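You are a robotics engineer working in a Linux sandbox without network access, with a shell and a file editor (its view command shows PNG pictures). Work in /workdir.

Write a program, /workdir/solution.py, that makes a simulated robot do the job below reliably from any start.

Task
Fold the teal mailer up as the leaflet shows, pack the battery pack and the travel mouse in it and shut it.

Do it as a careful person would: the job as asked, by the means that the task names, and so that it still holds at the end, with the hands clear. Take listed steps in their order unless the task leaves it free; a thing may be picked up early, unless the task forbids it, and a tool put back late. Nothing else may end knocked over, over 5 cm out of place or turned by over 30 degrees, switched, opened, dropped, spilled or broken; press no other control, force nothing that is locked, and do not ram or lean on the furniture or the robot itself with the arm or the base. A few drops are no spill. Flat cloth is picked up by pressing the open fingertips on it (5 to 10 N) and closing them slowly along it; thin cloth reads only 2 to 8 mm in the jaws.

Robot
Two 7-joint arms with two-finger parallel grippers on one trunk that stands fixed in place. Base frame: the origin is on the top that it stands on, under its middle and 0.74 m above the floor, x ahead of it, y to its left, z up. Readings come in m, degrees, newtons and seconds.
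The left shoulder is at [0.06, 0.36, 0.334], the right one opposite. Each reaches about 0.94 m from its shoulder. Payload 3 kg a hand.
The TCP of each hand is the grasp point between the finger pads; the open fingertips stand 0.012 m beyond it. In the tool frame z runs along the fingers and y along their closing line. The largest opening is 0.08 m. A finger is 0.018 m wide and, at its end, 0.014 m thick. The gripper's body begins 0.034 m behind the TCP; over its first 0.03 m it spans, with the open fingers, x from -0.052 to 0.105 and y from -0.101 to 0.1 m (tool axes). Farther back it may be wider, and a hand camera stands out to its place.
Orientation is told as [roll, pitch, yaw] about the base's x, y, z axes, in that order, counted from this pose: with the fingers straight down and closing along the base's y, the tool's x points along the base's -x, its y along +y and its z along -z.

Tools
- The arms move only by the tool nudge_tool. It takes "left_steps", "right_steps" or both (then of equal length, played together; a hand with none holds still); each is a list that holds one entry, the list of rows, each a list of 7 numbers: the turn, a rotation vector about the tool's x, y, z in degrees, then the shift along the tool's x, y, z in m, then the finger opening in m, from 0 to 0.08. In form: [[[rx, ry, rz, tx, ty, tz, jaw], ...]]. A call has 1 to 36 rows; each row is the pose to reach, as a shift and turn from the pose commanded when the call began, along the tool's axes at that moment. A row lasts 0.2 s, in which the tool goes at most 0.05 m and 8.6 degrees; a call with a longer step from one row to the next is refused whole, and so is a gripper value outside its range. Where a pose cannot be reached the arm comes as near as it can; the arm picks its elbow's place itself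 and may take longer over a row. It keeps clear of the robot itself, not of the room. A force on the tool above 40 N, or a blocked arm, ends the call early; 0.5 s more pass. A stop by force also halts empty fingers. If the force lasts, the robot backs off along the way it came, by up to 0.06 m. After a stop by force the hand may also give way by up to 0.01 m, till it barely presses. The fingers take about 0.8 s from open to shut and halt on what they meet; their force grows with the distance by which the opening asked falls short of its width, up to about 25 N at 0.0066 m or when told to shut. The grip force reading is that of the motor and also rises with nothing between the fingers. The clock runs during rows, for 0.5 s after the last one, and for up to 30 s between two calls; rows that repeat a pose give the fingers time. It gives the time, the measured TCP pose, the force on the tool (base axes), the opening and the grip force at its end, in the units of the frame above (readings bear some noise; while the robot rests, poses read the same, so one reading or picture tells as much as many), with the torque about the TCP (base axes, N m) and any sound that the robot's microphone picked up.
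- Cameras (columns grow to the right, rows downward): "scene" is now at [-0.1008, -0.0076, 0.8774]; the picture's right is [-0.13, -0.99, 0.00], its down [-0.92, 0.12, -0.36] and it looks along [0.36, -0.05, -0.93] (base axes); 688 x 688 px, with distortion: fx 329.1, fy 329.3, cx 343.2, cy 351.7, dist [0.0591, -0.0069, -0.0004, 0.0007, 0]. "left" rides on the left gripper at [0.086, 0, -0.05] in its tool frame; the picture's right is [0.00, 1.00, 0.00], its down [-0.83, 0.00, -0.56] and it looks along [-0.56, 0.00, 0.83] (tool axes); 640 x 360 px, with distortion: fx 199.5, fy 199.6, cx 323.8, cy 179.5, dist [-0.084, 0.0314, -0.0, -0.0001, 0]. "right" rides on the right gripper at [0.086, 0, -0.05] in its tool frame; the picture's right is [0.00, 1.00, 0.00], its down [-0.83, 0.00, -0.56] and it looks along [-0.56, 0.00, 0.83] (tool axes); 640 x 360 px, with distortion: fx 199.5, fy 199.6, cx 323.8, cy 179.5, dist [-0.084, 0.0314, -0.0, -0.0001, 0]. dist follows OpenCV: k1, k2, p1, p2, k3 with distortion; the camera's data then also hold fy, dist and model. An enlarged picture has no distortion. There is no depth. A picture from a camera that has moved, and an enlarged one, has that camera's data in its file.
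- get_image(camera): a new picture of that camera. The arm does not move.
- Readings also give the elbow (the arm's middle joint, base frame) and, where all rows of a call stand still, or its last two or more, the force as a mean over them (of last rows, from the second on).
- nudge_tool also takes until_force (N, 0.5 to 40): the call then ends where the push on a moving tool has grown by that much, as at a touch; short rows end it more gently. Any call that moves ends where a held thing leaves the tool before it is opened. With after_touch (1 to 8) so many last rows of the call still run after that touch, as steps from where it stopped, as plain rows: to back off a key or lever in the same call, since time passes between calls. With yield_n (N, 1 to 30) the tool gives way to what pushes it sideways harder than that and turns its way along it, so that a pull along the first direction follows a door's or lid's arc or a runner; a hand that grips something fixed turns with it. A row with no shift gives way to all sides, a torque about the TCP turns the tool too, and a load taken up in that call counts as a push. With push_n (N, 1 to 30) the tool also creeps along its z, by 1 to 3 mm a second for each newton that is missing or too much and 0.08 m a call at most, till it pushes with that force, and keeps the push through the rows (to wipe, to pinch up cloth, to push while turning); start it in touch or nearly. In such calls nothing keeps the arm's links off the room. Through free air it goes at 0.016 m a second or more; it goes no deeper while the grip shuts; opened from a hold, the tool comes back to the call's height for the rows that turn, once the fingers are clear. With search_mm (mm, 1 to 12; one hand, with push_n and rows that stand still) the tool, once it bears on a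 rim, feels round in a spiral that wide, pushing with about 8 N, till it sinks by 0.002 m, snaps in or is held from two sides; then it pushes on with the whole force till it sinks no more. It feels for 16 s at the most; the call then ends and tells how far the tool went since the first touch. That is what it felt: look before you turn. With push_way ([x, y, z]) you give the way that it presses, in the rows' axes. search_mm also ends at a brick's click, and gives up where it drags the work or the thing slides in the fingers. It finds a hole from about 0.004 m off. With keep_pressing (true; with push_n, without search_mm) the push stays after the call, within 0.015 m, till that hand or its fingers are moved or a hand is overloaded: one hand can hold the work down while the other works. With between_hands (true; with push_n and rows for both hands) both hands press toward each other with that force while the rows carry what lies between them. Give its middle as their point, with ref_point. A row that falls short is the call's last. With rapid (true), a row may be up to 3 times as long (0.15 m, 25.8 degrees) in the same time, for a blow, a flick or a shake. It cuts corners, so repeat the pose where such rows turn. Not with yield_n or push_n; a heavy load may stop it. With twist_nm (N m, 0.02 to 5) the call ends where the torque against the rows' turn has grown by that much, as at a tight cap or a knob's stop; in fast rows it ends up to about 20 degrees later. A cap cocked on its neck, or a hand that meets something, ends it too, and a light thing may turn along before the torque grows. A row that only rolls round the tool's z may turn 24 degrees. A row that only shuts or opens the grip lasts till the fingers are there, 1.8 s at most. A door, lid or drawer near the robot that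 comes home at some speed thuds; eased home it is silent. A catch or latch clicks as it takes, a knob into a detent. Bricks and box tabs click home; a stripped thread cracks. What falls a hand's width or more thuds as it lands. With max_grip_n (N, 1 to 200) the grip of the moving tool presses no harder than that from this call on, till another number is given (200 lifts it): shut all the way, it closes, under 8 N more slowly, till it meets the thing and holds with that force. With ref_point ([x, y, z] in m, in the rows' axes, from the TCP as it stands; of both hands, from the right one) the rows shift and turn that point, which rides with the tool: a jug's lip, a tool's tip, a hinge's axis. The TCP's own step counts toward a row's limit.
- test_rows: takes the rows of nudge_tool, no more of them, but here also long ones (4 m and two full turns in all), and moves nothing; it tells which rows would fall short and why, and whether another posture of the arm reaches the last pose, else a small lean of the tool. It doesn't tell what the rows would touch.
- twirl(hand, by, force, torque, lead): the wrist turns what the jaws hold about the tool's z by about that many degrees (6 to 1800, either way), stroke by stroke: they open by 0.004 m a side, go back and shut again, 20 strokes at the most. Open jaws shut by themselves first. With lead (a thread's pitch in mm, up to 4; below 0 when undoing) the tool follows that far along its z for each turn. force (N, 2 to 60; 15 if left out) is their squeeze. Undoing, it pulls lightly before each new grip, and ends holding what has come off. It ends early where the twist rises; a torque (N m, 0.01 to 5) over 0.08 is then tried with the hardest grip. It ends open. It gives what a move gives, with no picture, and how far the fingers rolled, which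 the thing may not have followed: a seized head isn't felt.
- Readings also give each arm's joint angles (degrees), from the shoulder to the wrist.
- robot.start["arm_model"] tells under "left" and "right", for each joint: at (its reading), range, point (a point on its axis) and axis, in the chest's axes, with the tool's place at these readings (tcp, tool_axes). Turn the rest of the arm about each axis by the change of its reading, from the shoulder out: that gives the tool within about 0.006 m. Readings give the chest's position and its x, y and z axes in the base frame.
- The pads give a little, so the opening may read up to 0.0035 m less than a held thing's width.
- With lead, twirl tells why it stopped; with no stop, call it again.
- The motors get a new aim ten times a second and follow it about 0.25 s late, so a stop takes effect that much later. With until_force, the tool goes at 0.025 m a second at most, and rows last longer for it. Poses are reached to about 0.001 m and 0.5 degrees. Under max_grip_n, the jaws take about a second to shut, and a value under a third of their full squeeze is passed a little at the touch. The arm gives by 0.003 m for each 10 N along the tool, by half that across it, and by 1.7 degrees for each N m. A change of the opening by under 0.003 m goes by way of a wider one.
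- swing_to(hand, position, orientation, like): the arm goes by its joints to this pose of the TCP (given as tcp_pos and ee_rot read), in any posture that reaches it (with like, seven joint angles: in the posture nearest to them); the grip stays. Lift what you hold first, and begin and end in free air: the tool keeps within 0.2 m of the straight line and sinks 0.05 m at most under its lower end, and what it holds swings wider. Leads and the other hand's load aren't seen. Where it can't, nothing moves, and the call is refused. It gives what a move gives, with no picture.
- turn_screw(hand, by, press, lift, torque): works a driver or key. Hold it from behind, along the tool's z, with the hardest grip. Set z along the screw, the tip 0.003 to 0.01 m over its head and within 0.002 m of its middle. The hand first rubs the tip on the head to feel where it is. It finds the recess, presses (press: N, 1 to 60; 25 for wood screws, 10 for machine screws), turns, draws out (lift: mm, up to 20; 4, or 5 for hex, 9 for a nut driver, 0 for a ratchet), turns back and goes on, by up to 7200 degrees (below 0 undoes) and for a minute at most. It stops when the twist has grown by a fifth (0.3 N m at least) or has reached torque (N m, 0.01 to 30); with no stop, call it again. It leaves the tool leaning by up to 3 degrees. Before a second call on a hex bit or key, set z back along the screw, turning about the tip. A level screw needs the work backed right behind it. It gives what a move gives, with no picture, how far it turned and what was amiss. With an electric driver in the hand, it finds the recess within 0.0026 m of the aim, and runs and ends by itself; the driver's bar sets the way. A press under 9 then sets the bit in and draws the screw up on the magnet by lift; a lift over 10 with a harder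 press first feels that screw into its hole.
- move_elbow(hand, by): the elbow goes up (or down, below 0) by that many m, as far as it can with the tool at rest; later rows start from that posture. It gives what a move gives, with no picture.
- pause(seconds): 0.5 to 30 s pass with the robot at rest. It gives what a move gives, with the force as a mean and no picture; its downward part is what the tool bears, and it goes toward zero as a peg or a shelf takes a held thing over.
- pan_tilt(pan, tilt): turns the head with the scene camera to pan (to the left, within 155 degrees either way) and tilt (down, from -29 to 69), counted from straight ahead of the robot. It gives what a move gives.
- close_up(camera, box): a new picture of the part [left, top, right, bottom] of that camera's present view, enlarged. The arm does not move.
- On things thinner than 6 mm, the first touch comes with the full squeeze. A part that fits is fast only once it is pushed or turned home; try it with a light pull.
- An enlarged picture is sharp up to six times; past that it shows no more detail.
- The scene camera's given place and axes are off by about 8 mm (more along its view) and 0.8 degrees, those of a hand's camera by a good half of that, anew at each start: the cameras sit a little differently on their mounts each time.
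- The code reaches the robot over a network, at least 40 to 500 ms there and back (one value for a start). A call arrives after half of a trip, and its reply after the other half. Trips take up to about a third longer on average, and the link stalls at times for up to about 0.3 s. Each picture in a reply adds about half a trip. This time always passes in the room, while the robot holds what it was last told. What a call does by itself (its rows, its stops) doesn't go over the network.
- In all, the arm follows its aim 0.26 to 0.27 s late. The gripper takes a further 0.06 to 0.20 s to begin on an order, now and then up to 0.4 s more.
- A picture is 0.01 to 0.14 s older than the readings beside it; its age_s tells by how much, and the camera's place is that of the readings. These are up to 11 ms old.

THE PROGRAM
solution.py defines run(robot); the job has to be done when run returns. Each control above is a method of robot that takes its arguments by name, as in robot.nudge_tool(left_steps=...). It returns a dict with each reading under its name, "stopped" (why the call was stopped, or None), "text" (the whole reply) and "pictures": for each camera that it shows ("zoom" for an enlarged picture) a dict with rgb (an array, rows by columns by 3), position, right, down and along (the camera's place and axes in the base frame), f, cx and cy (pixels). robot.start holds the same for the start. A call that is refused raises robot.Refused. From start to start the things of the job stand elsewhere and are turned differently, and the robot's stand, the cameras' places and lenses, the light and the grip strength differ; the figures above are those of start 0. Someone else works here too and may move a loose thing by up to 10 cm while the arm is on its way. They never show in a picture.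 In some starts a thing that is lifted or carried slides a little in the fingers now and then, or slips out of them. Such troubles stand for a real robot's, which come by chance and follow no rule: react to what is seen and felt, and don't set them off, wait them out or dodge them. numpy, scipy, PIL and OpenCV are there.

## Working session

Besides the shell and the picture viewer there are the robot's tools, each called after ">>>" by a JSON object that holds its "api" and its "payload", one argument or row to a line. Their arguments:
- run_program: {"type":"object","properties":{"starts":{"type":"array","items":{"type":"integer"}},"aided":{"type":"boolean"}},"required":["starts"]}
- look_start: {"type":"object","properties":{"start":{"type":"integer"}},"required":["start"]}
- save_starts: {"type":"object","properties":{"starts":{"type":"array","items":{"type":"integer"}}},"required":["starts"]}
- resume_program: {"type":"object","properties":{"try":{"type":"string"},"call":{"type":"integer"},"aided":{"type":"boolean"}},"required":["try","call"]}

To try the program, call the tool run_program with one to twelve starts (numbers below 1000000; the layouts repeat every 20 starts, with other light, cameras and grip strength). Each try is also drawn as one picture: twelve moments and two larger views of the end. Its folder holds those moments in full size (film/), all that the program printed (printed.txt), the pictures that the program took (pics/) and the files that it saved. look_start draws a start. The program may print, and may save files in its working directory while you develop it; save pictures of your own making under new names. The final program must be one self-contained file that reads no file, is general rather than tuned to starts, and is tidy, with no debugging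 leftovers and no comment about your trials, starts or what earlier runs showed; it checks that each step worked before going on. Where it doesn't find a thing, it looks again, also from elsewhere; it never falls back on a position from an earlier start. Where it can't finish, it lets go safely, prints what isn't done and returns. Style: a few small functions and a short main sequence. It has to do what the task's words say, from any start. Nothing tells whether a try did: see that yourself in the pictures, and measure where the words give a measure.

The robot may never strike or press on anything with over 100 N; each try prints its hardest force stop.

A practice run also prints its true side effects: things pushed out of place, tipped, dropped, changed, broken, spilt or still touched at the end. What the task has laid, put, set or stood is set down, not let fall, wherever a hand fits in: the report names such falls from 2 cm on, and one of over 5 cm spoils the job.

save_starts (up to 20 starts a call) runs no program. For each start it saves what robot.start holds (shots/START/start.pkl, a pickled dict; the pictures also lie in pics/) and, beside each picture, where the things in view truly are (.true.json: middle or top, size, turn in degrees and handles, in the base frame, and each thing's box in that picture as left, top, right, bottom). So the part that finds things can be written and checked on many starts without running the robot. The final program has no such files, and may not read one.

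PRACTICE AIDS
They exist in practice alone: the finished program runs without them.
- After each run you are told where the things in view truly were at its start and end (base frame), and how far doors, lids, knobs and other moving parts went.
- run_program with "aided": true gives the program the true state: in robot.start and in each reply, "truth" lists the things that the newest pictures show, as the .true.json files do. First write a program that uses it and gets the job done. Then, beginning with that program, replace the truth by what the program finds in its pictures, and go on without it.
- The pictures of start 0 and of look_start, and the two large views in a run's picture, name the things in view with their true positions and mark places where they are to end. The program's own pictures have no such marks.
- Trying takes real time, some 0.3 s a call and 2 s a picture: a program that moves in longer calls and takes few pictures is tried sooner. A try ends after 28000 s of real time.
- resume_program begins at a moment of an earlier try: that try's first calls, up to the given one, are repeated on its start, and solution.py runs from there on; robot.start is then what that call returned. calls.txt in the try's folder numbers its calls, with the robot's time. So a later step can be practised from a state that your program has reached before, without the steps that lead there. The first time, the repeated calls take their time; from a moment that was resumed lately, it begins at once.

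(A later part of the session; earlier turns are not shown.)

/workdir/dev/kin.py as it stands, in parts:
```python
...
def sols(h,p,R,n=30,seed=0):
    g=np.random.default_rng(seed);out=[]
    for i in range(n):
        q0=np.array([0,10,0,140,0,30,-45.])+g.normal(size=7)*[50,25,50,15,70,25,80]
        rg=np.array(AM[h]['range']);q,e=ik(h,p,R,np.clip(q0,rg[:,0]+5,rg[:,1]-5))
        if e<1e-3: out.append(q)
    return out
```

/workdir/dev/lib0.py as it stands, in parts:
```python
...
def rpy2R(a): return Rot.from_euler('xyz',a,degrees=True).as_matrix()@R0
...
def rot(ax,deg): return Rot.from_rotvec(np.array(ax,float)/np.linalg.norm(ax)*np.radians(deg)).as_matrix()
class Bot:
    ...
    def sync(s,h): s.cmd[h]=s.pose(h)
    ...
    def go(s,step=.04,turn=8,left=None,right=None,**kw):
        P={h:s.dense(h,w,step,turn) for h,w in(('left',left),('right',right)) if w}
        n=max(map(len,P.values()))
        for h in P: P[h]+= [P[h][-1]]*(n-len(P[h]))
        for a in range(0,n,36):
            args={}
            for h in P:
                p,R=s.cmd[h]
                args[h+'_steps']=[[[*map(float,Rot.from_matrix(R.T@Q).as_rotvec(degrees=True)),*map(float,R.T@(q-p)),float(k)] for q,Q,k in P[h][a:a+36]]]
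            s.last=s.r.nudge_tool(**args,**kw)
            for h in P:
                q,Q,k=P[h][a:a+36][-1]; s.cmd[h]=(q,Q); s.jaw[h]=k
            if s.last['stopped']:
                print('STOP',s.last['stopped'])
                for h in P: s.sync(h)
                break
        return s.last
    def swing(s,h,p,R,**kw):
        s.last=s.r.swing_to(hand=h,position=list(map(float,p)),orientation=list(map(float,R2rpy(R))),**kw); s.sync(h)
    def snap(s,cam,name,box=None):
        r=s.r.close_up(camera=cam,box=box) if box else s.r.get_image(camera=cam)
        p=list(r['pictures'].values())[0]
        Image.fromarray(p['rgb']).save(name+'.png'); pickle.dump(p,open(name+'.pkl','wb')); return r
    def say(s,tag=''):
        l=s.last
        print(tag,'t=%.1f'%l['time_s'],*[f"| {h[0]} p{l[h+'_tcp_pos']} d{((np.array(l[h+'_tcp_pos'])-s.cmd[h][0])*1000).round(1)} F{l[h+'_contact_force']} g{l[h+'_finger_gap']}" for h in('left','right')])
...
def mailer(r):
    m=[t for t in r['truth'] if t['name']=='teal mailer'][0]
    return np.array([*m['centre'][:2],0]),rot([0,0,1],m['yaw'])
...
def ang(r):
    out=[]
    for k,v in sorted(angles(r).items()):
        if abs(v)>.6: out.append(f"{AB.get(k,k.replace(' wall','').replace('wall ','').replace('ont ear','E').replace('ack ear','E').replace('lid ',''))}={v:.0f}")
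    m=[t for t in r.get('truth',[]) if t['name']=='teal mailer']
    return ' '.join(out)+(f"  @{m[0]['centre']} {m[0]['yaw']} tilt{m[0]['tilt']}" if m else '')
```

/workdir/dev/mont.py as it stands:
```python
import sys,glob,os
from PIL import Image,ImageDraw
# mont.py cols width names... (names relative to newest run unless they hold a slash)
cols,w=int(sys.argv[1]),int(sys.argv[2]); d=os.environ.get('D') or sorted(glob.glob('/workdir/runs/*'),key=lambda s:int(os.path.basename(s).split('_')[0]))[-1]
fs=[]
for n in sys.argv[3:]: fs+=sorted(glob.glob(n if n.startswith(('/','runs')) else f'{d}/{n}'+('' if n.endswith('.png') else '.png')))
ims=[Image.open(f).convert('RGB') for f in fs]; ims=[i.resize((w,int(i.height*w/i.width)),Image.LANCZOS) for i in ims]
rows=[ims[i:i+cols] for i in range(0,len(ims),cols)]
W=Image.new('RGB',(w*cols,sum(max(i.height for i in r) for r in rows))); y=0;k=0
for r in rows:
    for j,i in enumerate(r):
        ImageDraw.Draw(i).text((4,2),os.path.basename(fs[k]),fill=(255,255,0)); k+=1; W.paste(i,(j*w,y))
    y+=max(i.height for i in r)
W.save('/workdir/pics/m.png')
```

```bash
cd /workdir && cat >> dev/lib0.py <<'EOF'
X,Y,Z=np.eye(3)
sd=lambda a:np.sin(np.radians(a)); cd=lambda a:np.cos(np.radians(a))
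def unit(v): v=np.array(v,float); return v/np.linalg.norm(v)
def hand(back,cam):
    z=-unit(back); x=unit(np.array(cam,float)-z*(z@cam)); return np.c_[x,np.cross(z,x),z]
def loaded(p,R,*loads):
    F=sum(np.array(f,float) for f,_ in loads); T=sum(np.cross(q-p,f) for f,q in loads)
    return p+R@(np.array([.15e-3,.15e-3,.3e-3])*(R.T@F)),Rot.from_rotvec(np.radians(1.7)*T).as_matrix()@R
CAMP=np.array([.086,0,-.05]); CAMR=np.c_[[0,1,0],[-.829,0,-.559],[-.559,0,.829]]
def look(cam,target,down):
    a=unit(np.array(target)-cam); d=unit(np.array(down,float)-a*(a@down)); R=np.c_[np.cross(d,a),d,a]@CAMR.T
    return np.array(cam)-R@CAMP,R
PARTS={'left inner wall':(-.1854,0),'right inner wall':(.1854,0),'left outer wall':(-.1203,0),'right outer wall':(.1203,0),'back wall':(0,.0835)}
def fitflat(r):
    T={t['name'][12:]:t for t in r['truth'] if 'teal mailer' in t['name']}; o,M=mailer(r); A=[(0,0)];B=[o[:2]]
    for k,v in PARTS.items():
        if k in T and abs(T[k]['now'])<2 and T[k]['centre'][2]<.004: A.append(v);B.append(T[k]['centre'][:2])
    A=np.array(A)@[1,1j];B=np.array(B)@[1,1j]
    if len(A)<2: return o,M
    w=np.sum((B-B.mean())*np.conj(A-A.mean()));w/=abs(w);c=B.mean()-w*A.mean()
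    return np.array([c.real,c.imag,0]),rot(Z,np.degrees(np.angle(w)))
def yaw(M): return np.degrees(np.arctan2(M[1,0],M[0,0]))
EOF
cat > dev/e1.py <<'EOF'
def turn(b,o,M):
    h='left'; y0=yaw(M)%360; P=np.array([0,.045,0]); c0=o+M@P; c1=np.array([.345,0,0])
    R=lambda y:rpy2R([0,0,y-270])
    b.go(left=[([.35,.1,.2],rpy2R([0,0,-80]),.08),(c0+[0,0,.04],R(y0))],right=[([.4,-.4,.3],None)])
    z=np.array([0,0,.015-.003])
    b.go(left=[(c0+[0,0,.02],None)]); b.go(left=[(c0+z,None)]*2,step=.004); b.say('press')
    b.go(left=[(c1+z,None)],step=.015); b.say('drag')
    b.go(left=[(c1+z,R(y)) for y in np.linspace(y0,270,5)[1:]],turn=8); b.say('turn')
    b.go(left=[(c1+[0,0,.06],None)],step=.02)
def pose(H,u,cam,a,g,t,N,dz=0):
    c=u*cd(t)+Z*sd(t); zt=u*sd(t)-Z*cd(t); piv=H-u*a+Z*(.003+dz)
    p=piv+c*(.014+g/2)-zt*.012
    return loaded(p,hand(-zt,cam),(-N*Z,piv))
def chord(L,a,phi,hc):
    e=np.array([a+L*cd(phi)+.001*sd(phi),-.0015+L*sd(phi)-.001*cd(phi)]); d=np.linalg.norm(e)
    return np.sqrt(d*d-hc*hc)-.014,np.degrees(np.arctan2(e[1],e[0])-np.arcsin(hc/d))
def run(robot):
    b=Bot(robot); o,M=fitflat(robot.start)
    turn(b,o,M)
    b.go(right=[look(np.array([.23,-.2,.085]),[.23,0,.01],Z)],left=[([.3,.2,.15],rpy2R([0,0,-90]))])
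    r=b.snap('scene','s'); o,M=fitflat(r); print(o,yaw(M),ang(r))
    H=o+M@[.04,-.054,0]; u=-M[:,1]; cam=M[:,0]*-1; L=.0583; a=.031; N=22
    P=lambda g,t,N,dz=0:pose(H,u,cam,a,g,t,N,dz)
    b.go(left=[P(.08,-1.8,0,.02),P(.08,-1.8,0,.004)]); b.sync('left')
    b.go(left=[P(.08,-1.8,0),P(.08,-1.8,N),P(.08,-1.8,N)],step=.003); b.say('down')
    g,t=chord(L,a,0,0); print(g,t)
    b.go(left=[(*P(g,-1.8,N),0)]*4,max_grip_n=12); b.say('closed'); print(ang(b.snap('right','a0')))
    for k,ph in enumerate([(0,10),(10,25),(25,45)]):
        b.go(left=[P(*chord(L,a,f,0),N) for f in np.arange(ph[0],ph[1]+.1,2.5)[1:]]); b.say(str(ph)+str(np.round(chord(L,a,ph[1],0),4))); print(ang(b.snap('right',f'a{k+1}')))
EOF
cat dev/lib0.py dev/e1.py > solution.py
```

```text
(no output)
```

>>> {"api": "run_program", "payload": {
  "starts": [0],
  "aided": true
}}

```text
start 0: the program ran to its end; ended at 37 s after 18 calls; force stops 5, the hardest at 40 N; side effects: none; picture: runs/017_start0/film.png
truly, at the start (base frame, m): teal mailer middle [0.306, -0.037, 0.002], turned 110.0 degrees; battery pack middle [0.272, 0.32, 0.008], turned -108.0 degrees; teal mailer inside top [0.302, -0.038, 0.003], turned 110.0 degrees; travel mouse middle [0.305, -0.38, 0.013], turned 96.0 degrees; teal mailer right front ear middle [0.346, 0.095, 0.002], turned to -0.0 degrees (shut 90.0, open 0.0); teal mailer front wall middle [0.384, -0.009, 0.002], turned to 0.0 degrees (shut 90.0, open 0.0); teal mailer left inner wall middle [0.369, -0.212, 0.002], turned to 0.0 degrees (shut 90.0, open 0.0); teal mailer right wall top middle [0.254, 0.107, 0.002], turned to 0.0 degrees (shut 90.0, open 0.0); teal mailer right inner wall middle [0.243, 0.138, 0.002], turned to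 0.0 degrees (shut 90.0, open 0.0); teal mailer right outer wall middle [0.265, 0.076, 0.002], turned to -0.0 degrees (shut 90.0, open 0.0); teal mailer left wall top middle [0.358, -0.181, 0.002], turned to 0.0 degrees (shut 90.0, open 0.0); teal mailer left front ear middle [0.421, -0.114, 0.002], turned to -0.0 degrees (shut 90.0, open 0.0); teal mailer left outer wall middle [0.347, -0.15, 0.002], turned to -0.0 degrees (shut 90.0, open 0.0)
truly, at the end (base frame, m): teal mailer middle [0.359, -0.002, 0.002], turned 112.0 degrees; battery pack middle [0.272, 0.32, 0.008], turned -108.0 degrees; teal mailer inside top [0.355, -0.004, 0.003], turned 112.0 degrees; travel mouse middle [0.305, -0.38, 0.013], turned 96.0 degrees; teal mailer front wall middle [0.436, 0.028, 0.002], turned to 0.1 degrees (shut 90.0, open 0.0); teal mailer back wall middle [0.281, -0.033, 0.002], turned to 0.0 degrees (shut 90.0, open 0.0); teal mailer right outer wall middle [0.315, 0.11, 0.002], turned to 0.1 degrees (shut 90.0, open 0.0); teal mailer right front ear middle [0.395, 0.131, 0.002], turned to 0.1 degrees (shut 90.0, open 0.0); teal mailer right back ear middle [0.242, 0.071, 0.002], turned to 0.2 degrees (shut 90.0, open 0.0); teal mailer right wall top middle [0.303, 0.141, 0.002], turned to -0.0 degrees (shut 90.0, open 0.0); teal mailer left outer wall middle [0.403, -0.114, 0.002], turned to 0.0 degrees (shut 90.0, open 0.0); teal mailer left front ear middle [0.476, -0.075, 0.002], turned to 0.2 degrees (shut 90.0, open 0.0); teal mailer right inner wall middle [0.291, 0.171, 0.002], turned to -0.0 degrees (shut 90.0, open 0.0); teal mailer left back ear middle [0.323, -0.136, 0.002], turned to 0.3 degrees (shut 90.0, open 0.0); teal mailer lid middle [0.205, -0.063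, 0.002], turned to -0.0 degrees (shut 90.0, open 0.0); teal mailer left wall top middle [0.415, -0.145, 0.002], turned to 0.0 degrees (shut 90.0, open 0.0)
truly, parts that move: teal mailer right front ear turns from 90 (shut) to 0 (open) degrees: -0 at the start, -0 to 0.1 on the way, 0.1 at the end; teal mailer front wall turns from 90 (shut) to 0 (open) degrees: 0 at the start, 0 to 0.1 on the way, 0.1 at the end; teal mailer left inner wall turns from 90 (shut) to 0 (open) degrees: 0 at the start, 0 to 0 on the way, -0 at the end; teal mailer right wall top turns from 90 (shut) to 0 (open) degrees: 0 at the start, 0 to 0 on the way, -0 at the end; teal mailer right inner wall turns from 90 (shut) to 0 (open) degrees: 0 at the start, 0 to 0 on the way, -0 at the end; teal mailer right outer wall turns from 90 (shut) to 0 (open) degrees: -0 at the start, -0 to 0.1 on the way, 0.1 at the end; teal mailer left wall top turns from 90 (shut) to 0 (open) degrees: 0 at the start, 0 to 0 on the way, 0 at the end; teal mailer left front ear turns from 90 (shut) to 0 (open) degrees: -0 at the start, -0 to 0.2 on the way, 0.2 at the end
press t=7.5 | l p[0.2637, -0.0532, 0.015] d[ 0.  -0.9  3. ] F[-1.7, 1.4, 8.8] g0.0798 | r p[0.4004, -0.3995, 0.3008] d[0.4 0.5 0.8] F[0.1, -0.5, 0.4] g0.0801
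STOP stopped in row 3 (left hand): the force on the tool passed its limit at 40 N (the readings are from after the stop); the commanded pose is now the measured one
drag t=8.8 | l p[0.2712, -0.0496, 0.0155] d[0. 0. 0.] F[-1.0, 0.9, 0.5] g0.0798 | r p[0.4004, -0.3995, 0.3008] d[0.4 0.5 0.8] F[-0.1, -0.4, 0.2] g0.0801
STOP stopped in row 3 (left hand): the force on the tool passed its limit at 40 N (the readings are from after the stop); the commanded pose is now the measured one
turn t=10.2 | l p[0.2902, -0.0377, 0.0153] d[0. 0. 0.] F[1.1, -1.0, 0.5] g0.0798 | r p[0.4005, -0.3995, 0.3008] d[0.5 0.5 0.8] F[-0.2, -0.3, -0.5] g0.0801
[ 0.3116 -0.0349  0.    ] 110.06533932497095   @[0.312, -0.035, 0.002] 110.0 tilt0
STOP stopped in row 19 (left hand): the force on the tool passed its limit at 40 N (the readings are from after the stop); the commanded pose is now the measured one
down t=27.4 | l p[0.3702, 0.0275, 0.0151] d[-0.2 -1.7  8.4] F[-5.8, -2.3, 24.3] g0.0794 | r p[0.3304, -0.2794, 0.2179] d[ 100.4 -178.4  123.7] F[0.4, 0.8, 0.7] g0.0801
0.07533498754687325 -1.6036063281449158
closed t=29.0 | l p[0.3692, 0.0273, 0.0155] d[ 1.  -1.1  8.7] F[-2.1, -0.6, 26.0] g0.0749 | r p[0.3305, -0.2793, 0.2179] d[ 100.5 -178.3  123.7] F[-0.2, -0.2, -0.1] g0.0801
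  @[0.346, -0.006, 0.002] 112.0 tilt0
STOP stopped in row 4 (left hand): the force on the tool passed its limit at 40 N (the readings are from after the stop); the commanded pose is now the measured one
(0, 10)[0.0749 4.9284] t=31.0 | l p[0.3664, 0.0273, 0.0159] d[0. 0. 0.] F[-6.6, 4.7, 18.4] g0.0701 | r p[0.3304, -0.2795, 0.2178] d[ 100.4 -178.5  123.6] F[-0.3, 1.2, -0.3] g0.0801
  @[0.347, -0.005, 0.002] 112.0 tilt0
STOP stopped in row 6 (left hand): the force on the tool passed its limit at 40 N (the readings are from after the stop); the commanded pose is now the measured one
(10, 25)[ 0.0731 14.7808] t=33.6 | l p[0.3627, 0.0253, 0.0227] d[0. 0. 0.] F[0.1, 0.7, 1.7] g0.0437 | r p[0.3305, -0.2794, 0.2178] d[ 100.5 -178.4  123.6] F[-0.5, -0.6, 1.1] g0.0801
  @[0.354, -0.003, 0.002] 112.0 tilt0
(25, 45)[ 0.0687 28.1461] t=36.8 | l p[0.3544, 0.0232, 0.0299] d[-1.1 -0.5 -0.6] F[-1.1, -0.3, -0.4] g0.0047 | r p[0.3305, -0.2793, 0.2178] d[ 100.5 -178.3  123.6] F[-0.1, 0.4, -0.2] g0.0801
  @[0.359, -0.002, 0.002] 112.0 tilt0
```

```bash
cd /workdir; python dev/mont.py 2 640 'a?' s; cat runs/*017*/calls.txt | tr '\n' ';'
```

```text
1 5.0 s nudge_tool;2 6.0 s nudge_tool;3 7.5 s nudge_tool;4 8.8 s nudge_tool;5 10.2 s nudge_tool;6 12.1 s nudge_tool;7 14.6 s nudge_tool;8 14.9 s get_image;9 20.1 s nudge_tool;10 27.4 s nudge_tool;11 29.0 s nudge_tool;12 29.3 s get_image;13 31.0 s nudge_tool;14 31.4 s get_image;15 33.6 s nudge_tool;16 34.0 s get_image;17 36.8 s nudge_tool;18 37.1 s get_image;
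```

View /workdir/pics/m.png

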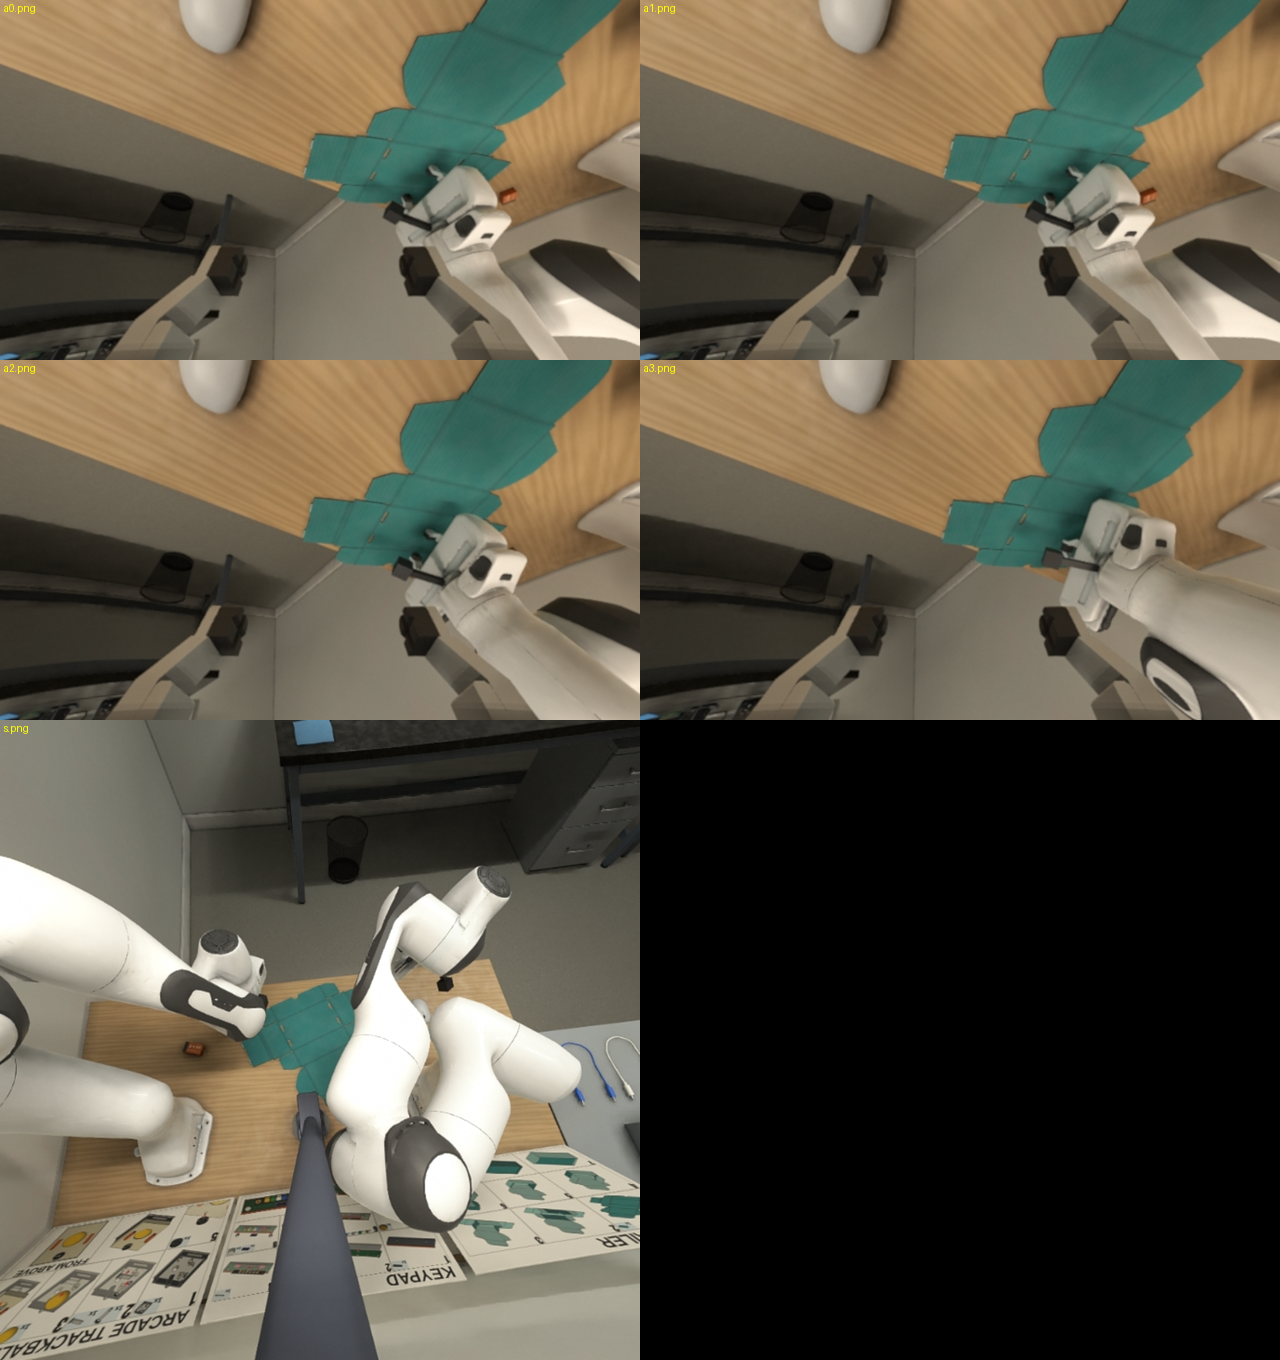

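```bash
cd /workdir && cat > dev/e1.py <<'EOF'
def run(robot):
    b=Bot(robot); o,M=fitflat(robot.start); y0=yaw(M)%360; c=o+M@[0,.045,0]; R=lambda y:rpy2R([0,0,y-270])
    def say(t): l=b.last; print(t,'t=%.1f'%l['time_s'],l['left_tcp_pos'],l['left_ee_rot'],l['left_contact_force'],l['left_ft_torque'])
    b.go(left=[([.35,.1,.2],rpy2R([0,0,-80]),.08),(c+[0,0,.02],R(y0))])
    c=c+[0,0,.013]
    for d,st in [((.01,0,0),.001),((.02,0,0),.004),((-.02,0,0),.004),((0,.02,0),.004),((0,-.02,0),.004)]:
        if b.cmd['left'][0][2]>.014: b.go(left=[(c,None)]*2,step=.002); say('press')
        c=c+d; b.go(left=[(c,None)],step=st); say(f'drag {d} {st}')
    b.go(left=[(None,None)]*4,push_n=6); b.sync('left'); say('push')
    for d,st in [((.03,0,0),.004),((.04,0,0),.01)]:
        b.go(left=[(b.cmd['left'][0]+d,None)],step=st,push_n=6); b.sync('left'); say(f'wipe {d} {st}')
    for a,tn in [(20,3),(40,8)]:
        y0+=a; b.go(left=[(None,R(y0))],turn=tn,push_n=6); b.sync('left'); say(f'twist {a} {tn}')
    print(b.last['text'][:300])
EOF
cat dev/lib0.py dev/e1.py > solution.py
```

```text
(no output)
```

>>> {"api": "run_program", "payload": {
  "starts": [0],
  "aided": true
}}

```text
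start 0: the program ran to its end; ended at 26 s after 12 calls; force stops 4, the hardest at 40 N; side effects: mailer is still touched; picture: runs/018_start0/film.png
truly, at the start (base frame, m): teal mailer middle [0.306, -0.037, 0.002], turned 110.0 degrees; battery pack middle [0.272, 0.32, 0.008], turned -108.0 degrees; teal mailer inside top [0.302, -0.038, 0.003], turned 110.0 degrees; travel mouse middle [0.305, -0.38, 0.013], turned 96.0 degrees; teal mailer right front ear middle [0.346, 0.095, 0.002], turned to -0.0 degrees (shut 90.0, open 0.0); teal mailer front wall middle [0.384, -0.009, 0.002], turned to 0.0 degrees (shut 90.0, open 0.0); teal mailer left inner wall middle [0.369, -0.212, 0.002], turned to 0.0 degrees (shut 90.0, open 0.0); teal mailer right wall top middle [0.254, 0.107, 0.002], turned to 0.0 degrees (shut 90.0, open 0.0); teal mailer right inner wall middle [0.243, 0.138, 0.002], turned to 0.0 degrees (shut 90.0, open 0.0); teal mailer right outer wall middle [0.265, 0.076, 0.002], turned to -0.0 degrees (shut 90.0, open 0.0); teal mailer left wall top middle [0.358, -0.181, 0.002], turned to 0.0 degrees (shut 90.0, open 0.0); teal mailer left front ear middle [0.421, -0.114, 0.002], turned to -0.0 degrees (shut 90.0, open 0.0); teal mailer left outer wall middle [0.347, -0.15, 0.002], turned to -0.0 degrees (shut 90.0, open 0.0)
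truly, at the end (base frame, m): teal mailer middle [0.32, -0.032, 0.002], turned 113.0 degrees; battery pack middle [0.272, 0.32, 0.008], turned -108.0 degrees; travel mouse middle [0.305, -0.38, 0.013], turned 96.0 degrees; teal mailer back wall middle [0.243, -0.065, 0.002], turned to -0.0 degrees (shut 90.0, open 0.0); teal mailer front wall middle [0.397, 0.0, 0.002], turned to 0.1 degrees (shut 90.0, open 0.0); teal mailer right outer wall middle [0.273, 0.079, 0.002], turned to 0.0 degrees (shut 90.0, open 0.0); teal mailer right back ear middle [0.201, 0.038, 0.002], turned to 0.1 degrees (shut 90.0, open 0.0); teal mailer left back ear middle [0.287, -0.167, 0.002], turned to 0.2 degrees (shut 90.0, open 0.0); teal mailer left outer wall middle [0.367, -0.143, 0.002], turned to 0.0 degrees (shut 90.0, open 0.0); teal mailer lid middle [0.167, -0.097, 0.002], turned to 0.0 degrees (shut 90.0, open 0.0); teal mailer right wall top middle [0.26, 0.109, 0.002], turned to -0.0 degrees (shut 90.0, open 0.0); teal mailer right front ear middle [0.352, 0.102, 0.002], turned to 0.0 degrees (shut 90.0, open 0.0); teal mailer left front ear middle [0.439, -0.103, 0.002], turned to 0.0 degrees (shut 90.0, open 0.0); teal mailer left wall top middle [0.38, -0.174, 0.002], turned to -0.0 degrees (shut 90.0, open 0.0); teal mailer right lid wing middle [0.128, -0.004, 0.002], turned to 0.1 degrees (shut 90.0, open 0.0); teal mailer left lid wing middle [0.206, -0.19, 0.002], turned to 0.0 degrees (shut 90.0, open 0.0)
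truly, parts that move: teal mailer right front ear turns from 90 (shut) to 0 (open) degrees: -0 at the start, -0 to -0 on the way, 0 at the end; teal mailer front wall turns from 90 (shut) to 0 (open) degrees: 0 at the start, 0 to 0.1 on the way, 0.1 at the end; teal mailer left inner wall turns from 90 (shut) to 0 (open) degrees: 0 at the start, 0 to 0 on the way, 0 at the end; teal mailer right wall top turns from 90 (shut) to 0 (open) degrees: 0 at the start, 0 to 0 on the way, -0 at the end; teal mailer right inner wall turns from 90 (shut) to 0 (open) degrees: 0 at the start, 0 to 0 on the way, 0 at the end; teal mailer right outer wall turns from 90 (shut) to 0 (open) degrees: -0 at the start, -0 to 0.1 on the way, 0 at the end; teal mailer left wall top turns from 90 (shut) to 0 (open) degrees: 0 at the start, 0 to 0 on the way, -0 at the end; teal mailer left front ear turns from 90 (shut) to 0 (open) degrees: -0 at the start, -0 to -0 on the way, 0 at the end
press t=6.8 [0.2641, -0.0529, 0.0153] [0.0, 0.0, -160.3] [0.9, 1.9, 6.2] [-0.01, -0.06, -0.02]
drag (0.01, 0, 0) 0.001 t=9.6 [0.2731, -0.0531, 0.0153] [0.0, -0.1, -160.2] [-2.3, 1.0, 7.0] [-0.03, 0.03, 0.0]
drag (0.02, 0, 0) 0.004 t=11.6 [0.2941, -0.0523, 0.0155] [0.0, 0.0, -160.3] [-3.0, 1.4, 8.2] [0.03, 0.03, 0.01]
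drag (-0.02, 0, 0) 0.004 t=13.4 [0.2753, -0.053, 0.0154] [0.0, 0.1, -160.2] [2.7, 2.8, 10.7] [-0.01, -0.01, 0.01]
drag (0, 0.02, 0) 0.004 t=15.3 [0.2725, -0.034, 0.0152] [0.0, -0.1, -160.2] [-2.0, -1.9, 6.9] [-0.03, -0.01, 0.02]
STOP stopped in row 2 (left hand): the force on the tool passed its limit at 40 N (the readings are from after the stop); the commanded pose is now the measured one
drag (0, -0.02, 0) 0.004 t=16.6 [0.2722, -0.0332, 0.0155] [-0.1, 0.0, -160.2] [-0.5, 0.3, 0.5] [-0.05, -0.02, -0.01]
push t=18.2 [0.2723, -0.0341, 0.0153] [0.0, 0.0, -160.2] [-0.8, 2.6, 6.0] [-0.03, -0.01, -0.02]
STOP stopped in row 5 (left hand): the force on the tool passed its limit at 40 N (the readings are from after the stop); the commanded pose is now the measured one
wipe (0.03, 0, 0) 0.004 t=20.0 [0.2857, -0.0344, 0.0156] [0.0, 0.0, -160.2] [-0.7, 0.1, 1.0] [-0.04, -0.02, 0.04]
STOP stopped in row 3 (left hand): the force on the tool passed its limit at 40 N (the readings are from after the stop); the commanded pose is now the measured one
wipe (0.04, 0, 0) 0.01 t=21.2 [0.2924, -0.0352, 0.0154] [-0.1, 0.0, -160.2] [0.2, -0.4, 0.2] [-0.05, -0.03, 0.04]
twist 20 3 t=23.5 [0.2918, -0.0357, 0.0152] [0.0, 0.0, -140.3] [0.1, -0.9, 3.9] [0.04, 0.01, -0.1]
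STOP stopped in row 6 (left hand): the force on the tool passed its limit at 40 N (the readings are from after the stop); the commanded pose is now the measured one
twist 40 8 t=25.4 [0.2915, -0.0356, 0.0154] [-0.1, 0.1, -111.4] [0.3, 0.0, -0.2] [-0.01, -0.02, 0.01]
time_s: 25.4
left_tcp_pos: [0.2915, -0.0356, 0.0154]
left_ee_rot: [-0.1, 0.1, -111.4]
left_contact_force: [0.3, 0.0, -0.2]
left_ft_torque: [-0.01, -0.02, 0.01]
left_finger_gap: 0.08
left_grip_force: 0.0
left_joint angles: [45.9, 26.6, 10.0, 141.7, -20.4, 12.9, -36.6]
left_elbow: [0.2016, 0.1964, 0.5
```

```bash
cd /workdir && cat > dev/e1.py <<'EOF'
def run(robot):
    b=Bot(robot); o,M=fitflat(robot.start); y0=yaw(M)%360; R=lambda y:rpy2R([0,0,y-270])
    import builtins; 
    def trial(tag,c,z,d,st):
        b.go(left=[(c+[0,0,z+.005],None)]); b.go(left=[(c+[0,0,z],None)]*2,step=.003); f=b.last['left_contact_force']
        b.go(left=[(c+d+[0,0,z],None)],step=st); l=b.last
        print(tag,st,f,'->',l['left_contact_force'],(np.array(l['left_tcp_pos'])-c).round(4),(l['stopped'] or '')[:18])
        b.go(left=[(np.array(l['left_tcp_pos'])+[0,0,.008],None)])
    c=np.array([.38,.2,0])
    b.go(left=[([.35,.15,.2],rpy2R([0,0,-80]),.08),(c+[0,0,.02],R(y0))])
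    trial('table',c,.0103,np.array([.03,0,0]),.004)
    trial('table',c,.0103,np.array([.03,0,0]),.012)
    c=o+M@[0,0,0]
    b.go(left=[(np.array([.38,.2,.04]),None),(c+[0,0,.04],None)])
    trial('card open light',c,.0143,np.array([.02,0,0]),.004); print(ang(b.snap('left','a')))
    trial('card open light',c+[.02,0,0],.0143,np.array([-.02,0,0]),.01); print(ang(b.snap('left','a')))
    b.go(left=[(None,None,0.)]*3)
    trial('card shut',c,.0133,np.array([.02,0,0]),.004); print(ang(b.snap('left','a')))
    trial('card shut',c+[.02,0,0],.0133,np.array([-.02,0,0]),.01); print(ang(b.snap('left','a')))
EOF
sed -i "s/print('STOP',s.last\['stopped'\])/print('STOP',s.last['stopped'][:90].replace('the force on the tool passed its limit','F').replace('stopped in',''))/" dev/lib0.py
cat dev/lib0.py dev/e1.py > solution.py
```

```text
(no output)
```

>>> {"api": "run_program", "payload": {
  "starts": [0],
  "aided": true
}}

```text
start 0: the program ran to its end; ended at 42 s after 31 calls; force stops 2, the hardest at 40 N; side effects: none; picture: runs/019_start0/film.png
truly, at the start (base frame, m): teal mailer middle [0.306, -0.037, 0.002], turned 110.0 degrees; battery pack middle [0.272, 0.32, 0.008], turned -108.0 degrees; teal mailer inside top [0.302, -0.038, 0.003], turned 110.0 degrees; travel mouse middle [0.305, -0.38, 0.013], turned 96.0 degrees; teal mailer right front ear middle [0.346, 0.095, 0.002], turned to -0.0 degrees (shut 90.0, open 0.0); teal mailer front wall middle [0.384, -0.009, 0.002], turned to 0.0 degrees (shut 90.0, open 0.0); teal mailer left inner wall middle [0.369, -0.212, 0.002], turned to 0.0 degrees (shut 90.0, open 0.0); teal mailer right wall top middle [0.254, 0.107, 0.002], turned to 0.0 degrees (shut 90.0, open 0.0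); teal mailer right inner wall middle [0.243, 0.138, 0.002], turned to 0.0 degrees (shut 90.0, open 0.0); teal mailer right outer wall middle [0.265, 0.076, 0.002], turned to -0.0 degrees (shut 90.0, open 0.0); teal mailer left wall top middle [0.358, -0.181, 0.002], turned to 0.0 degrees (shut 90.0, open 0.0); teal mailer left front ear middle [0.421, -0.114, 0.002], turned to -0.0 degrees (shut 90.0, open 0.0); teal mailer left outer wall middle [0.347, -0.15, 0.002], turned to -0.0 degrees (shut 90.0, open 0.0)
truly, at the end (base frame, m): teal mailer middle [0.308, -0.039, 0.002], turned 110.0 degrees; battery pack middle [0.272, 0.32, 0.008], turned -108.0 degrees; teal mailer inside top [0.305, -0.041, 0.003], turned 110.0 degrees; travel mouse middle [0.305, -0.38, 0.013], turned 96.0 degrees; teal mailer back wall middle [0.23, -0.068, 0.002], turned to 0.0 degrees (shut 90.0, open 0.0); teal mailer front wall middle [0.387, -0.011, 0.002], turned to 0.1 degrees (shut 90.0, open 0.0); teal mailer right outer wall middle [0.267, 0.074, 0.002], turned to 0.0 degrees (shut 90.0, open 0.0); teal mailer left outer wall middle [0.35, -0.152, 0.002], turned to 0.0 degrees (shut 90.0, open 0.0); teal mailer right back ear middle [0.193, 0.037, 0.002], turned to 0.0 degrees (shut 90.0, open 0.0); teal mailer right front ear middle [0.348, 0.093, 0.002], turned to 0.0 degrees (shut 90.0, open 0.0); teal mailer left back ear middle [0.269, -0.172, 0.002], turned to 0.0 degrees (shut 90.0, open 0.0); teal mailer left front ear middle [0.424, -0.116, 0.002], turned to 0.0 degrees (shut 90.0, open 0.0); teal mailer right wall top middle [0.256, 0.105, 0.002], turned to 0.0 degrees (shut 90.0, open 0.0); teal mailer left wall top middle [0.361, -0.183, 0.002], turned to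 0.0 degrees (shut 90.0, open 0.0); teal mailer lid middle [0.153, -0.096, 0.002], turned to -0.0 degrees (shut 90.0, open 0.0); teal mailer right inner wall middle [0.245, 0.135, 0.002], turned to 0.0 degrees (shut 90.0, open 0.0)
truly, parts that move: teal mailer right front ear turns from 90 (shut) to 0 (open) degrees: -0 at the start, -0 to -0 on the way, 0 at the end; teal mailer front wall turns from 90 (shut) to 0 (open) degrees: 0 at the start, 0 to 0.1 on the way, 0.1 at the end; teal mailer left inner wall turns from 90 (shut) to 0 (open) degrees: 0 at the start, 0 to 0 on the way, -0 at the end; teal mailer right wall top turns from 90 (shut) to 0 (open) degrees: 0 at the start, 0 to 0 on the way, 0 at the end; teal mailer right inner wall turns from 90 (shut) to 0 (open) degrees: 0 at the start, 0 to 0 on the way, 0 at the end; teal mailer right outer wall turns from 90 (shut) to 0 (open) degrees: -0 at the start, -0 to -0 on the way, 0 at the end; teal mailer left wall top turns from 90 (shut) to 0 (open) degrees: 0 at the start, 0 to 0 on the way, 0 at the end; teal mailer left front ear turns from 90 (shut) to 0 (open) degrees: -0 at the start, -0 to -0 on the way, 0 at the end
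STOP  row 3 (left hand): F at 40 N (the readings
table 0.004 [-2.9, 0.0, 3.2] -> [1.1, 1.7, 0.8] [ 0.0029 -0.0008  0.0125] stopped in row 3 (
STOP  row 2 (left hand): F at 40 N (the readings
table 0.012 [0.2, -1.5, 4.8] -> [0.5, 0.4, 1.5] [ 0.0003 -0.0019  0.0123] stopped in row 2 (
card open light 0.004 [-0.5, -0.1, 0.7] -> [-0.2, -0.5, 2.1] [0.0176 0.0009 0.0153] 
  @[0.308, -0.037, 0.002] 110.0 tilt0
card open light 0.01 [0.1, 0.8, 3.1] -> [-0.5, -0.4, 0.8] [-0.0219  0.0009  0.0153] 
  @[0.305, -0.037, 0.002] 110.0 tilt0
card shut 0.004 [1.4, 1.1, 4.2] -> [-2.3, 0.6, 6.4] [0.0186 0.0004 0.0153] 
  @[0.317, -0.038, 0.002] 110.0 tilt0
card shut 0.01 [0.6, -0.7, 2.4] -> [1.3, 0.6, 5.9] [-0.0196  0.0008  0.0153] 
  @[0.308, -0.039, 0.002] 110.0 tilt0
```

```bash
cd /workdir
cat >> dev/lib0.py <<'EOF'
LIKE=[0,20,0,150,0,20,-45]
def pose(H,u,cam,a,g,t,N,dz=0):
    c=u*cd(t)+Z*sd(t); zt=u*sd(t)-Z*cd(t); piv=H-u*a+Z*(.003+dz)
    if t<0: piv=piv-Z*.014*sd(t)
    p=piv+c*(.014+g/2)-zt*.0123
    return loaded(p,hand(-zt,cam),(-N*Z,piv+c*(.014 if t<0 else 0)))
def chord(L,a,phi,hc):
    e=np.array([a+L*cd(phi)+.001*sd(phi),-.0015+L*sd(phi)-.001*cd(phi)]); d=np.linalg.norm(e)
    return np.sqrt(d*d-hc*hc)-.014,np.degrees(np.arctan2(e[1],e[0])-np.arcsin(hc/d))
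def say(b,h,t=''):
    l=b.last; print(t,'t=%.1f'%l['time_s'],l[h+'_tcp_pos'],l[h+'_ee_rot'],'F',l[h+'_contact_force'],'T',l[h+'_ft_torque'],'g',l[h+'_finger_gap'],l[h+'_grip_force'])
EOF
cat > dev/e1.py <<'EOF'
def run(robot):
    b=Bot(robot); o,M=fitflat(robot.start); h='left'
    H=o+M@[.04,-.054,0]; u=-M[:,1]; cam=M[:,0]; L=.0583; a=.0357; N=18
    P=lambda g,t,N,dz=0,du=0:pose(H+u*du,u,cam,a,g,t,N,dz)
    b.swing('right',*look(o+M@[-.15,-.08,.075],o+M@[.04,-.08,.02],Z),like=LIKE)
    b.swing(h,*P(.08,-2,0,.03,.004),like=LIKE); print(b.last['left_joint angles'],b.last['right_joint angles'])
    b.go(left=[P(.08,-2,0,.004,.004)],step=.01); b.sync(h)
    b.go(left=[P(.08,-2,0,.0006,.004)],step=.002); say(b,h,'low')
    H=H-u*.002
    b.go(left=[P(.08,-2,0,.0006)],step=.0015); say(b,h,'touch')
    b.go(left=[P(.08,-2,N)]*2,step=.002); say(b,h,'down')
    b.go(left=[(None,None,0)]*4,max_grip_n=10); say(b,h,'closed'); print(ang(b.snap('right','a0',[200,90,440,225])))
    for k,ph in enumerate([(0,10),(10,25),(25,45)]):
        b.go(left=[P(*chord(L,a,f,0),N) for f in np.arange(ph[0],ph[1]+.1,1.25)[1:]]); say(b,h,str(ph)+str(np.round(chord(L,a,ph[1],0),4))); print(ang(b.snap('right',f'a{k+1}',[200,90,440,225])))
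EOF
cat dev/lib0.py dev/e1.py > solution.py
```

```text
(no output)
```

>>> {"api": "run_program", "payload": {
  "starts": [0],
  "aided": true
}}

```text
start 0: the program ran to its end; ended at 31 s after 14 calls; force stops 0; side effects: none; picture: runs/020_start0/film.png
truly, at the start (base frame, m): teal mailer middle [0.306, -0.037, 0.002], turned 110.0 degrees; battery pack middle [0.272, 0.32, 0.008], turned -108.0 degrees; teal mailer inside top [0.302, -0.038, 0.003], turned 110.0 degrees; travel mouse middle [0.305, -0.38, 0.013], turned 96.0 degrees; teal mailer right front ear middle [0.346, 0.095, 0.002], turned to -0.0 degrees (shut 90.0, open 0.0); teal mailer front wall middle [0.384, -0.009, 0.002], turned to 0.0 degrees (shut 90.0, open 0.0); teal mailer left inner wall middle [0.369, -0.212, 0.002], turned to 0.0 degrees (shut 90.0, open 0.0); teal mailer right wall top middle [0.254, 0.107, 0.002], turned to 0.0 degrees (shut 90.0, open 0.0); teal mailer right inner wall middle [0.243, 0.138, 0.002], turned to 0.0 degrees (shut 90.0, open 0.0); teal mailer right outer wall middle [0.265, 0.076, 0.002], turned to -0.0 degrees (shut 90.0, open 0.0); teal mailer left wall top middle [0.358, -0.181, 0.002], turned to 0.0 degrees (shut 90.0, open 0.0); teal mailer left front ear middle [0.421, -0.114, 0.002], turned to -0.0 degrees (shut 90.0, open 0.0); teal mailer left outer wall middle [0.347, -0.15, 0.002], turned to -0.0 degrees (shut 90.0, open 0.0)
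truly, at the end (base frame, m): teal mailer middle [0.316, -0.035, 0.002], turned 109.0 degrees; battery pack middle [0.272, 0.32, 0.008], turned -108.0 degrees; teal mailer inside top [0.312, -0.037, 0.003], turned 109.0 degrees; travel mouse middle [0.305, -0.38, 0.013], turned 96.0 degrees; teal mailer front wall middle [0.394, -0.008, 0.002], turned to 0.1 degrees (shut 90.0, open 0.0); teal mailer right front ear middle [0.356, 0.097, 0.002], turned to 0.1 degrees (shut 90.0, open 0.0); teal mailer right outer wall middle [0.275, 0.078, 0.002], turned to 0.2 degrees (shut 90.0, open 0.0); teal mailer left front ear middle [0.43, -0.113, 0.002], turned to 0.0 degrees (shut 90.0, open 0.0); teal mailer right wall top middle [0.264, 0.109, 0.002], turned to -0.0 degrees (shut 90.0, open 0.0); teal mailer left outer wall middle [0.356, -0.149, 0.002], turned to 0.0 degrees (shut 90.0, open 0.0); teal mailer back wall middle [0.237, -0.063, 0.002], turned to -0.0 degrees (shut 90.0, open 0.0); teal mailer right back ear middle [0.201, 0.042, 0.002], turned to 0.0 degrees (shut 90.0, open 0.0); teal mailer left wall top middle [0.367, -0.18, 0.002], turned to -0.0 degrees (shut 90.0, open 0.0); teal mailer right inner wall middle [0.254, 0.14, 0.002], turned to -0.0 degrees (shut 90.0, open 0.0); teal mailer left inner wall middle [0.377, -0.211, 0.002], turned to -0.0 degrees (shut 90.0, open 0.0); teal mailer left back ear middle [0.275, -0.168, 0.002], turned to 0.0 degrees (shut 90.0, open 0.0)
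truly, parts that move: teal mailer right front ear turns from 90 (shut) to 0 (open) degrees: -0 at the start, -0 to 0.1 on the way, 0.1 at the end; teal mailer front wall turns from 90 (shut) to 0 (open) degrees: 0 at the start, 0 to 9.2 on the way, 0.1 at the end; teal mailer left inner wall turns from 90 (shut) to 0 (open) degrees: 0 at the start, 0 to 0 on the way, -0 at the end; teal mailer right wall top turns from 90 (shut) to 0 (open) degrees: 0 at the start, 0 to 0 on the way, -0 at the end; teal mailer right inner wall turns from 90 (shut) to 0 (open) degrees: 0 at the start, 0 to 0 on the way, -0 at the end; teal mailer right outer wall turns from 90 (shut) to 0 (open) degrees: -0 at the start, -0 to 0.2 on the way, 0.2 at the end; teal mailer left wall top turns from 90 (shut) to 0 (open) degrees: 0 at the start, 0 to 0 on the way, -0 at the end; teal mailer left front ear turns from 90 (shut) to 0 (open) degrees: -0 at the start, -0 to -0 on the way, 0 at the end
[31.6, 21.0, 13.1, 144.5, -11.6, 16.2, -15.1] [-47.2, 51.4, 64.6, 149.2, -27.1, 13.0, -73.8]
low t=7.4 [0.3645, 0.0267, 0.0148] [-2.3, 0.4, -70.1] F [-0.5, -0.1, -0.4] T [0.01, 0.01, -0.01] g 0.0798 0.0
touch t=9.1 [0.3591, 0.0247, 0.0145] [-2.2, 0.4, -70.1] F [0.6, -0.5, 0.3] T [-0.02, -0.01, -0.01] g 0.0798 0.1
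down t=10.7 [0.3592, 0.0242, 0.0137] [-1.6, 0.1, -70.4] F [-1.1, 1.5, 14.6] T [-0.16, 0.41, -0.05] g 0.0798 0.0
closed t=17.1 [0.3594, 0.0242, 0.0137] [-1.6, 0.0, -70.4] F [-0.8, 1.3, 15.2] T [-0.15, 0.44, 0.06] g 0.0776 9.2
  @[0.304, -0.038, 0.002] 110.0 tilt0
(0, 10)[0.0796 4.6812] t=20.9 [0.358, 0.024, 0.0188] [5.0, -0.1, -70.4] F [-1.4, 1.6, 11.3] T [-0.16, 0.74, -0.21] g 0.0774 8.8
F=9  @[0.303, -0.038, 0.002] 110.0 tilt0
(10, 25)[ 0.0777 14.0315] t=25.3 [0.3549, 0.0225, 0.0227] [15.0, 0.1, -70.3] F [-0.2, -0.8, 0.4] T [-0.01, 0.02, 0.0] g 0.0311 0.0
  @[0.316, -0.035, 0.002] 109.0 tilt0
(25, 45)[ 0.0729 26.6839] t=30.1 [0.3463, 0.0194, 0.0324] [27.4, 0.2, -70.1] F [-0.5, -0.3, 0.1] T [-0.02, -0.03, 0.0] g 0.0003 19.6
  @[0.316, -0.035, 0.002] 109.0 tilt0
```

```bash
cd /workdir; python dev/mont.py 2 560 'a?'
```

```text
(no output)
```

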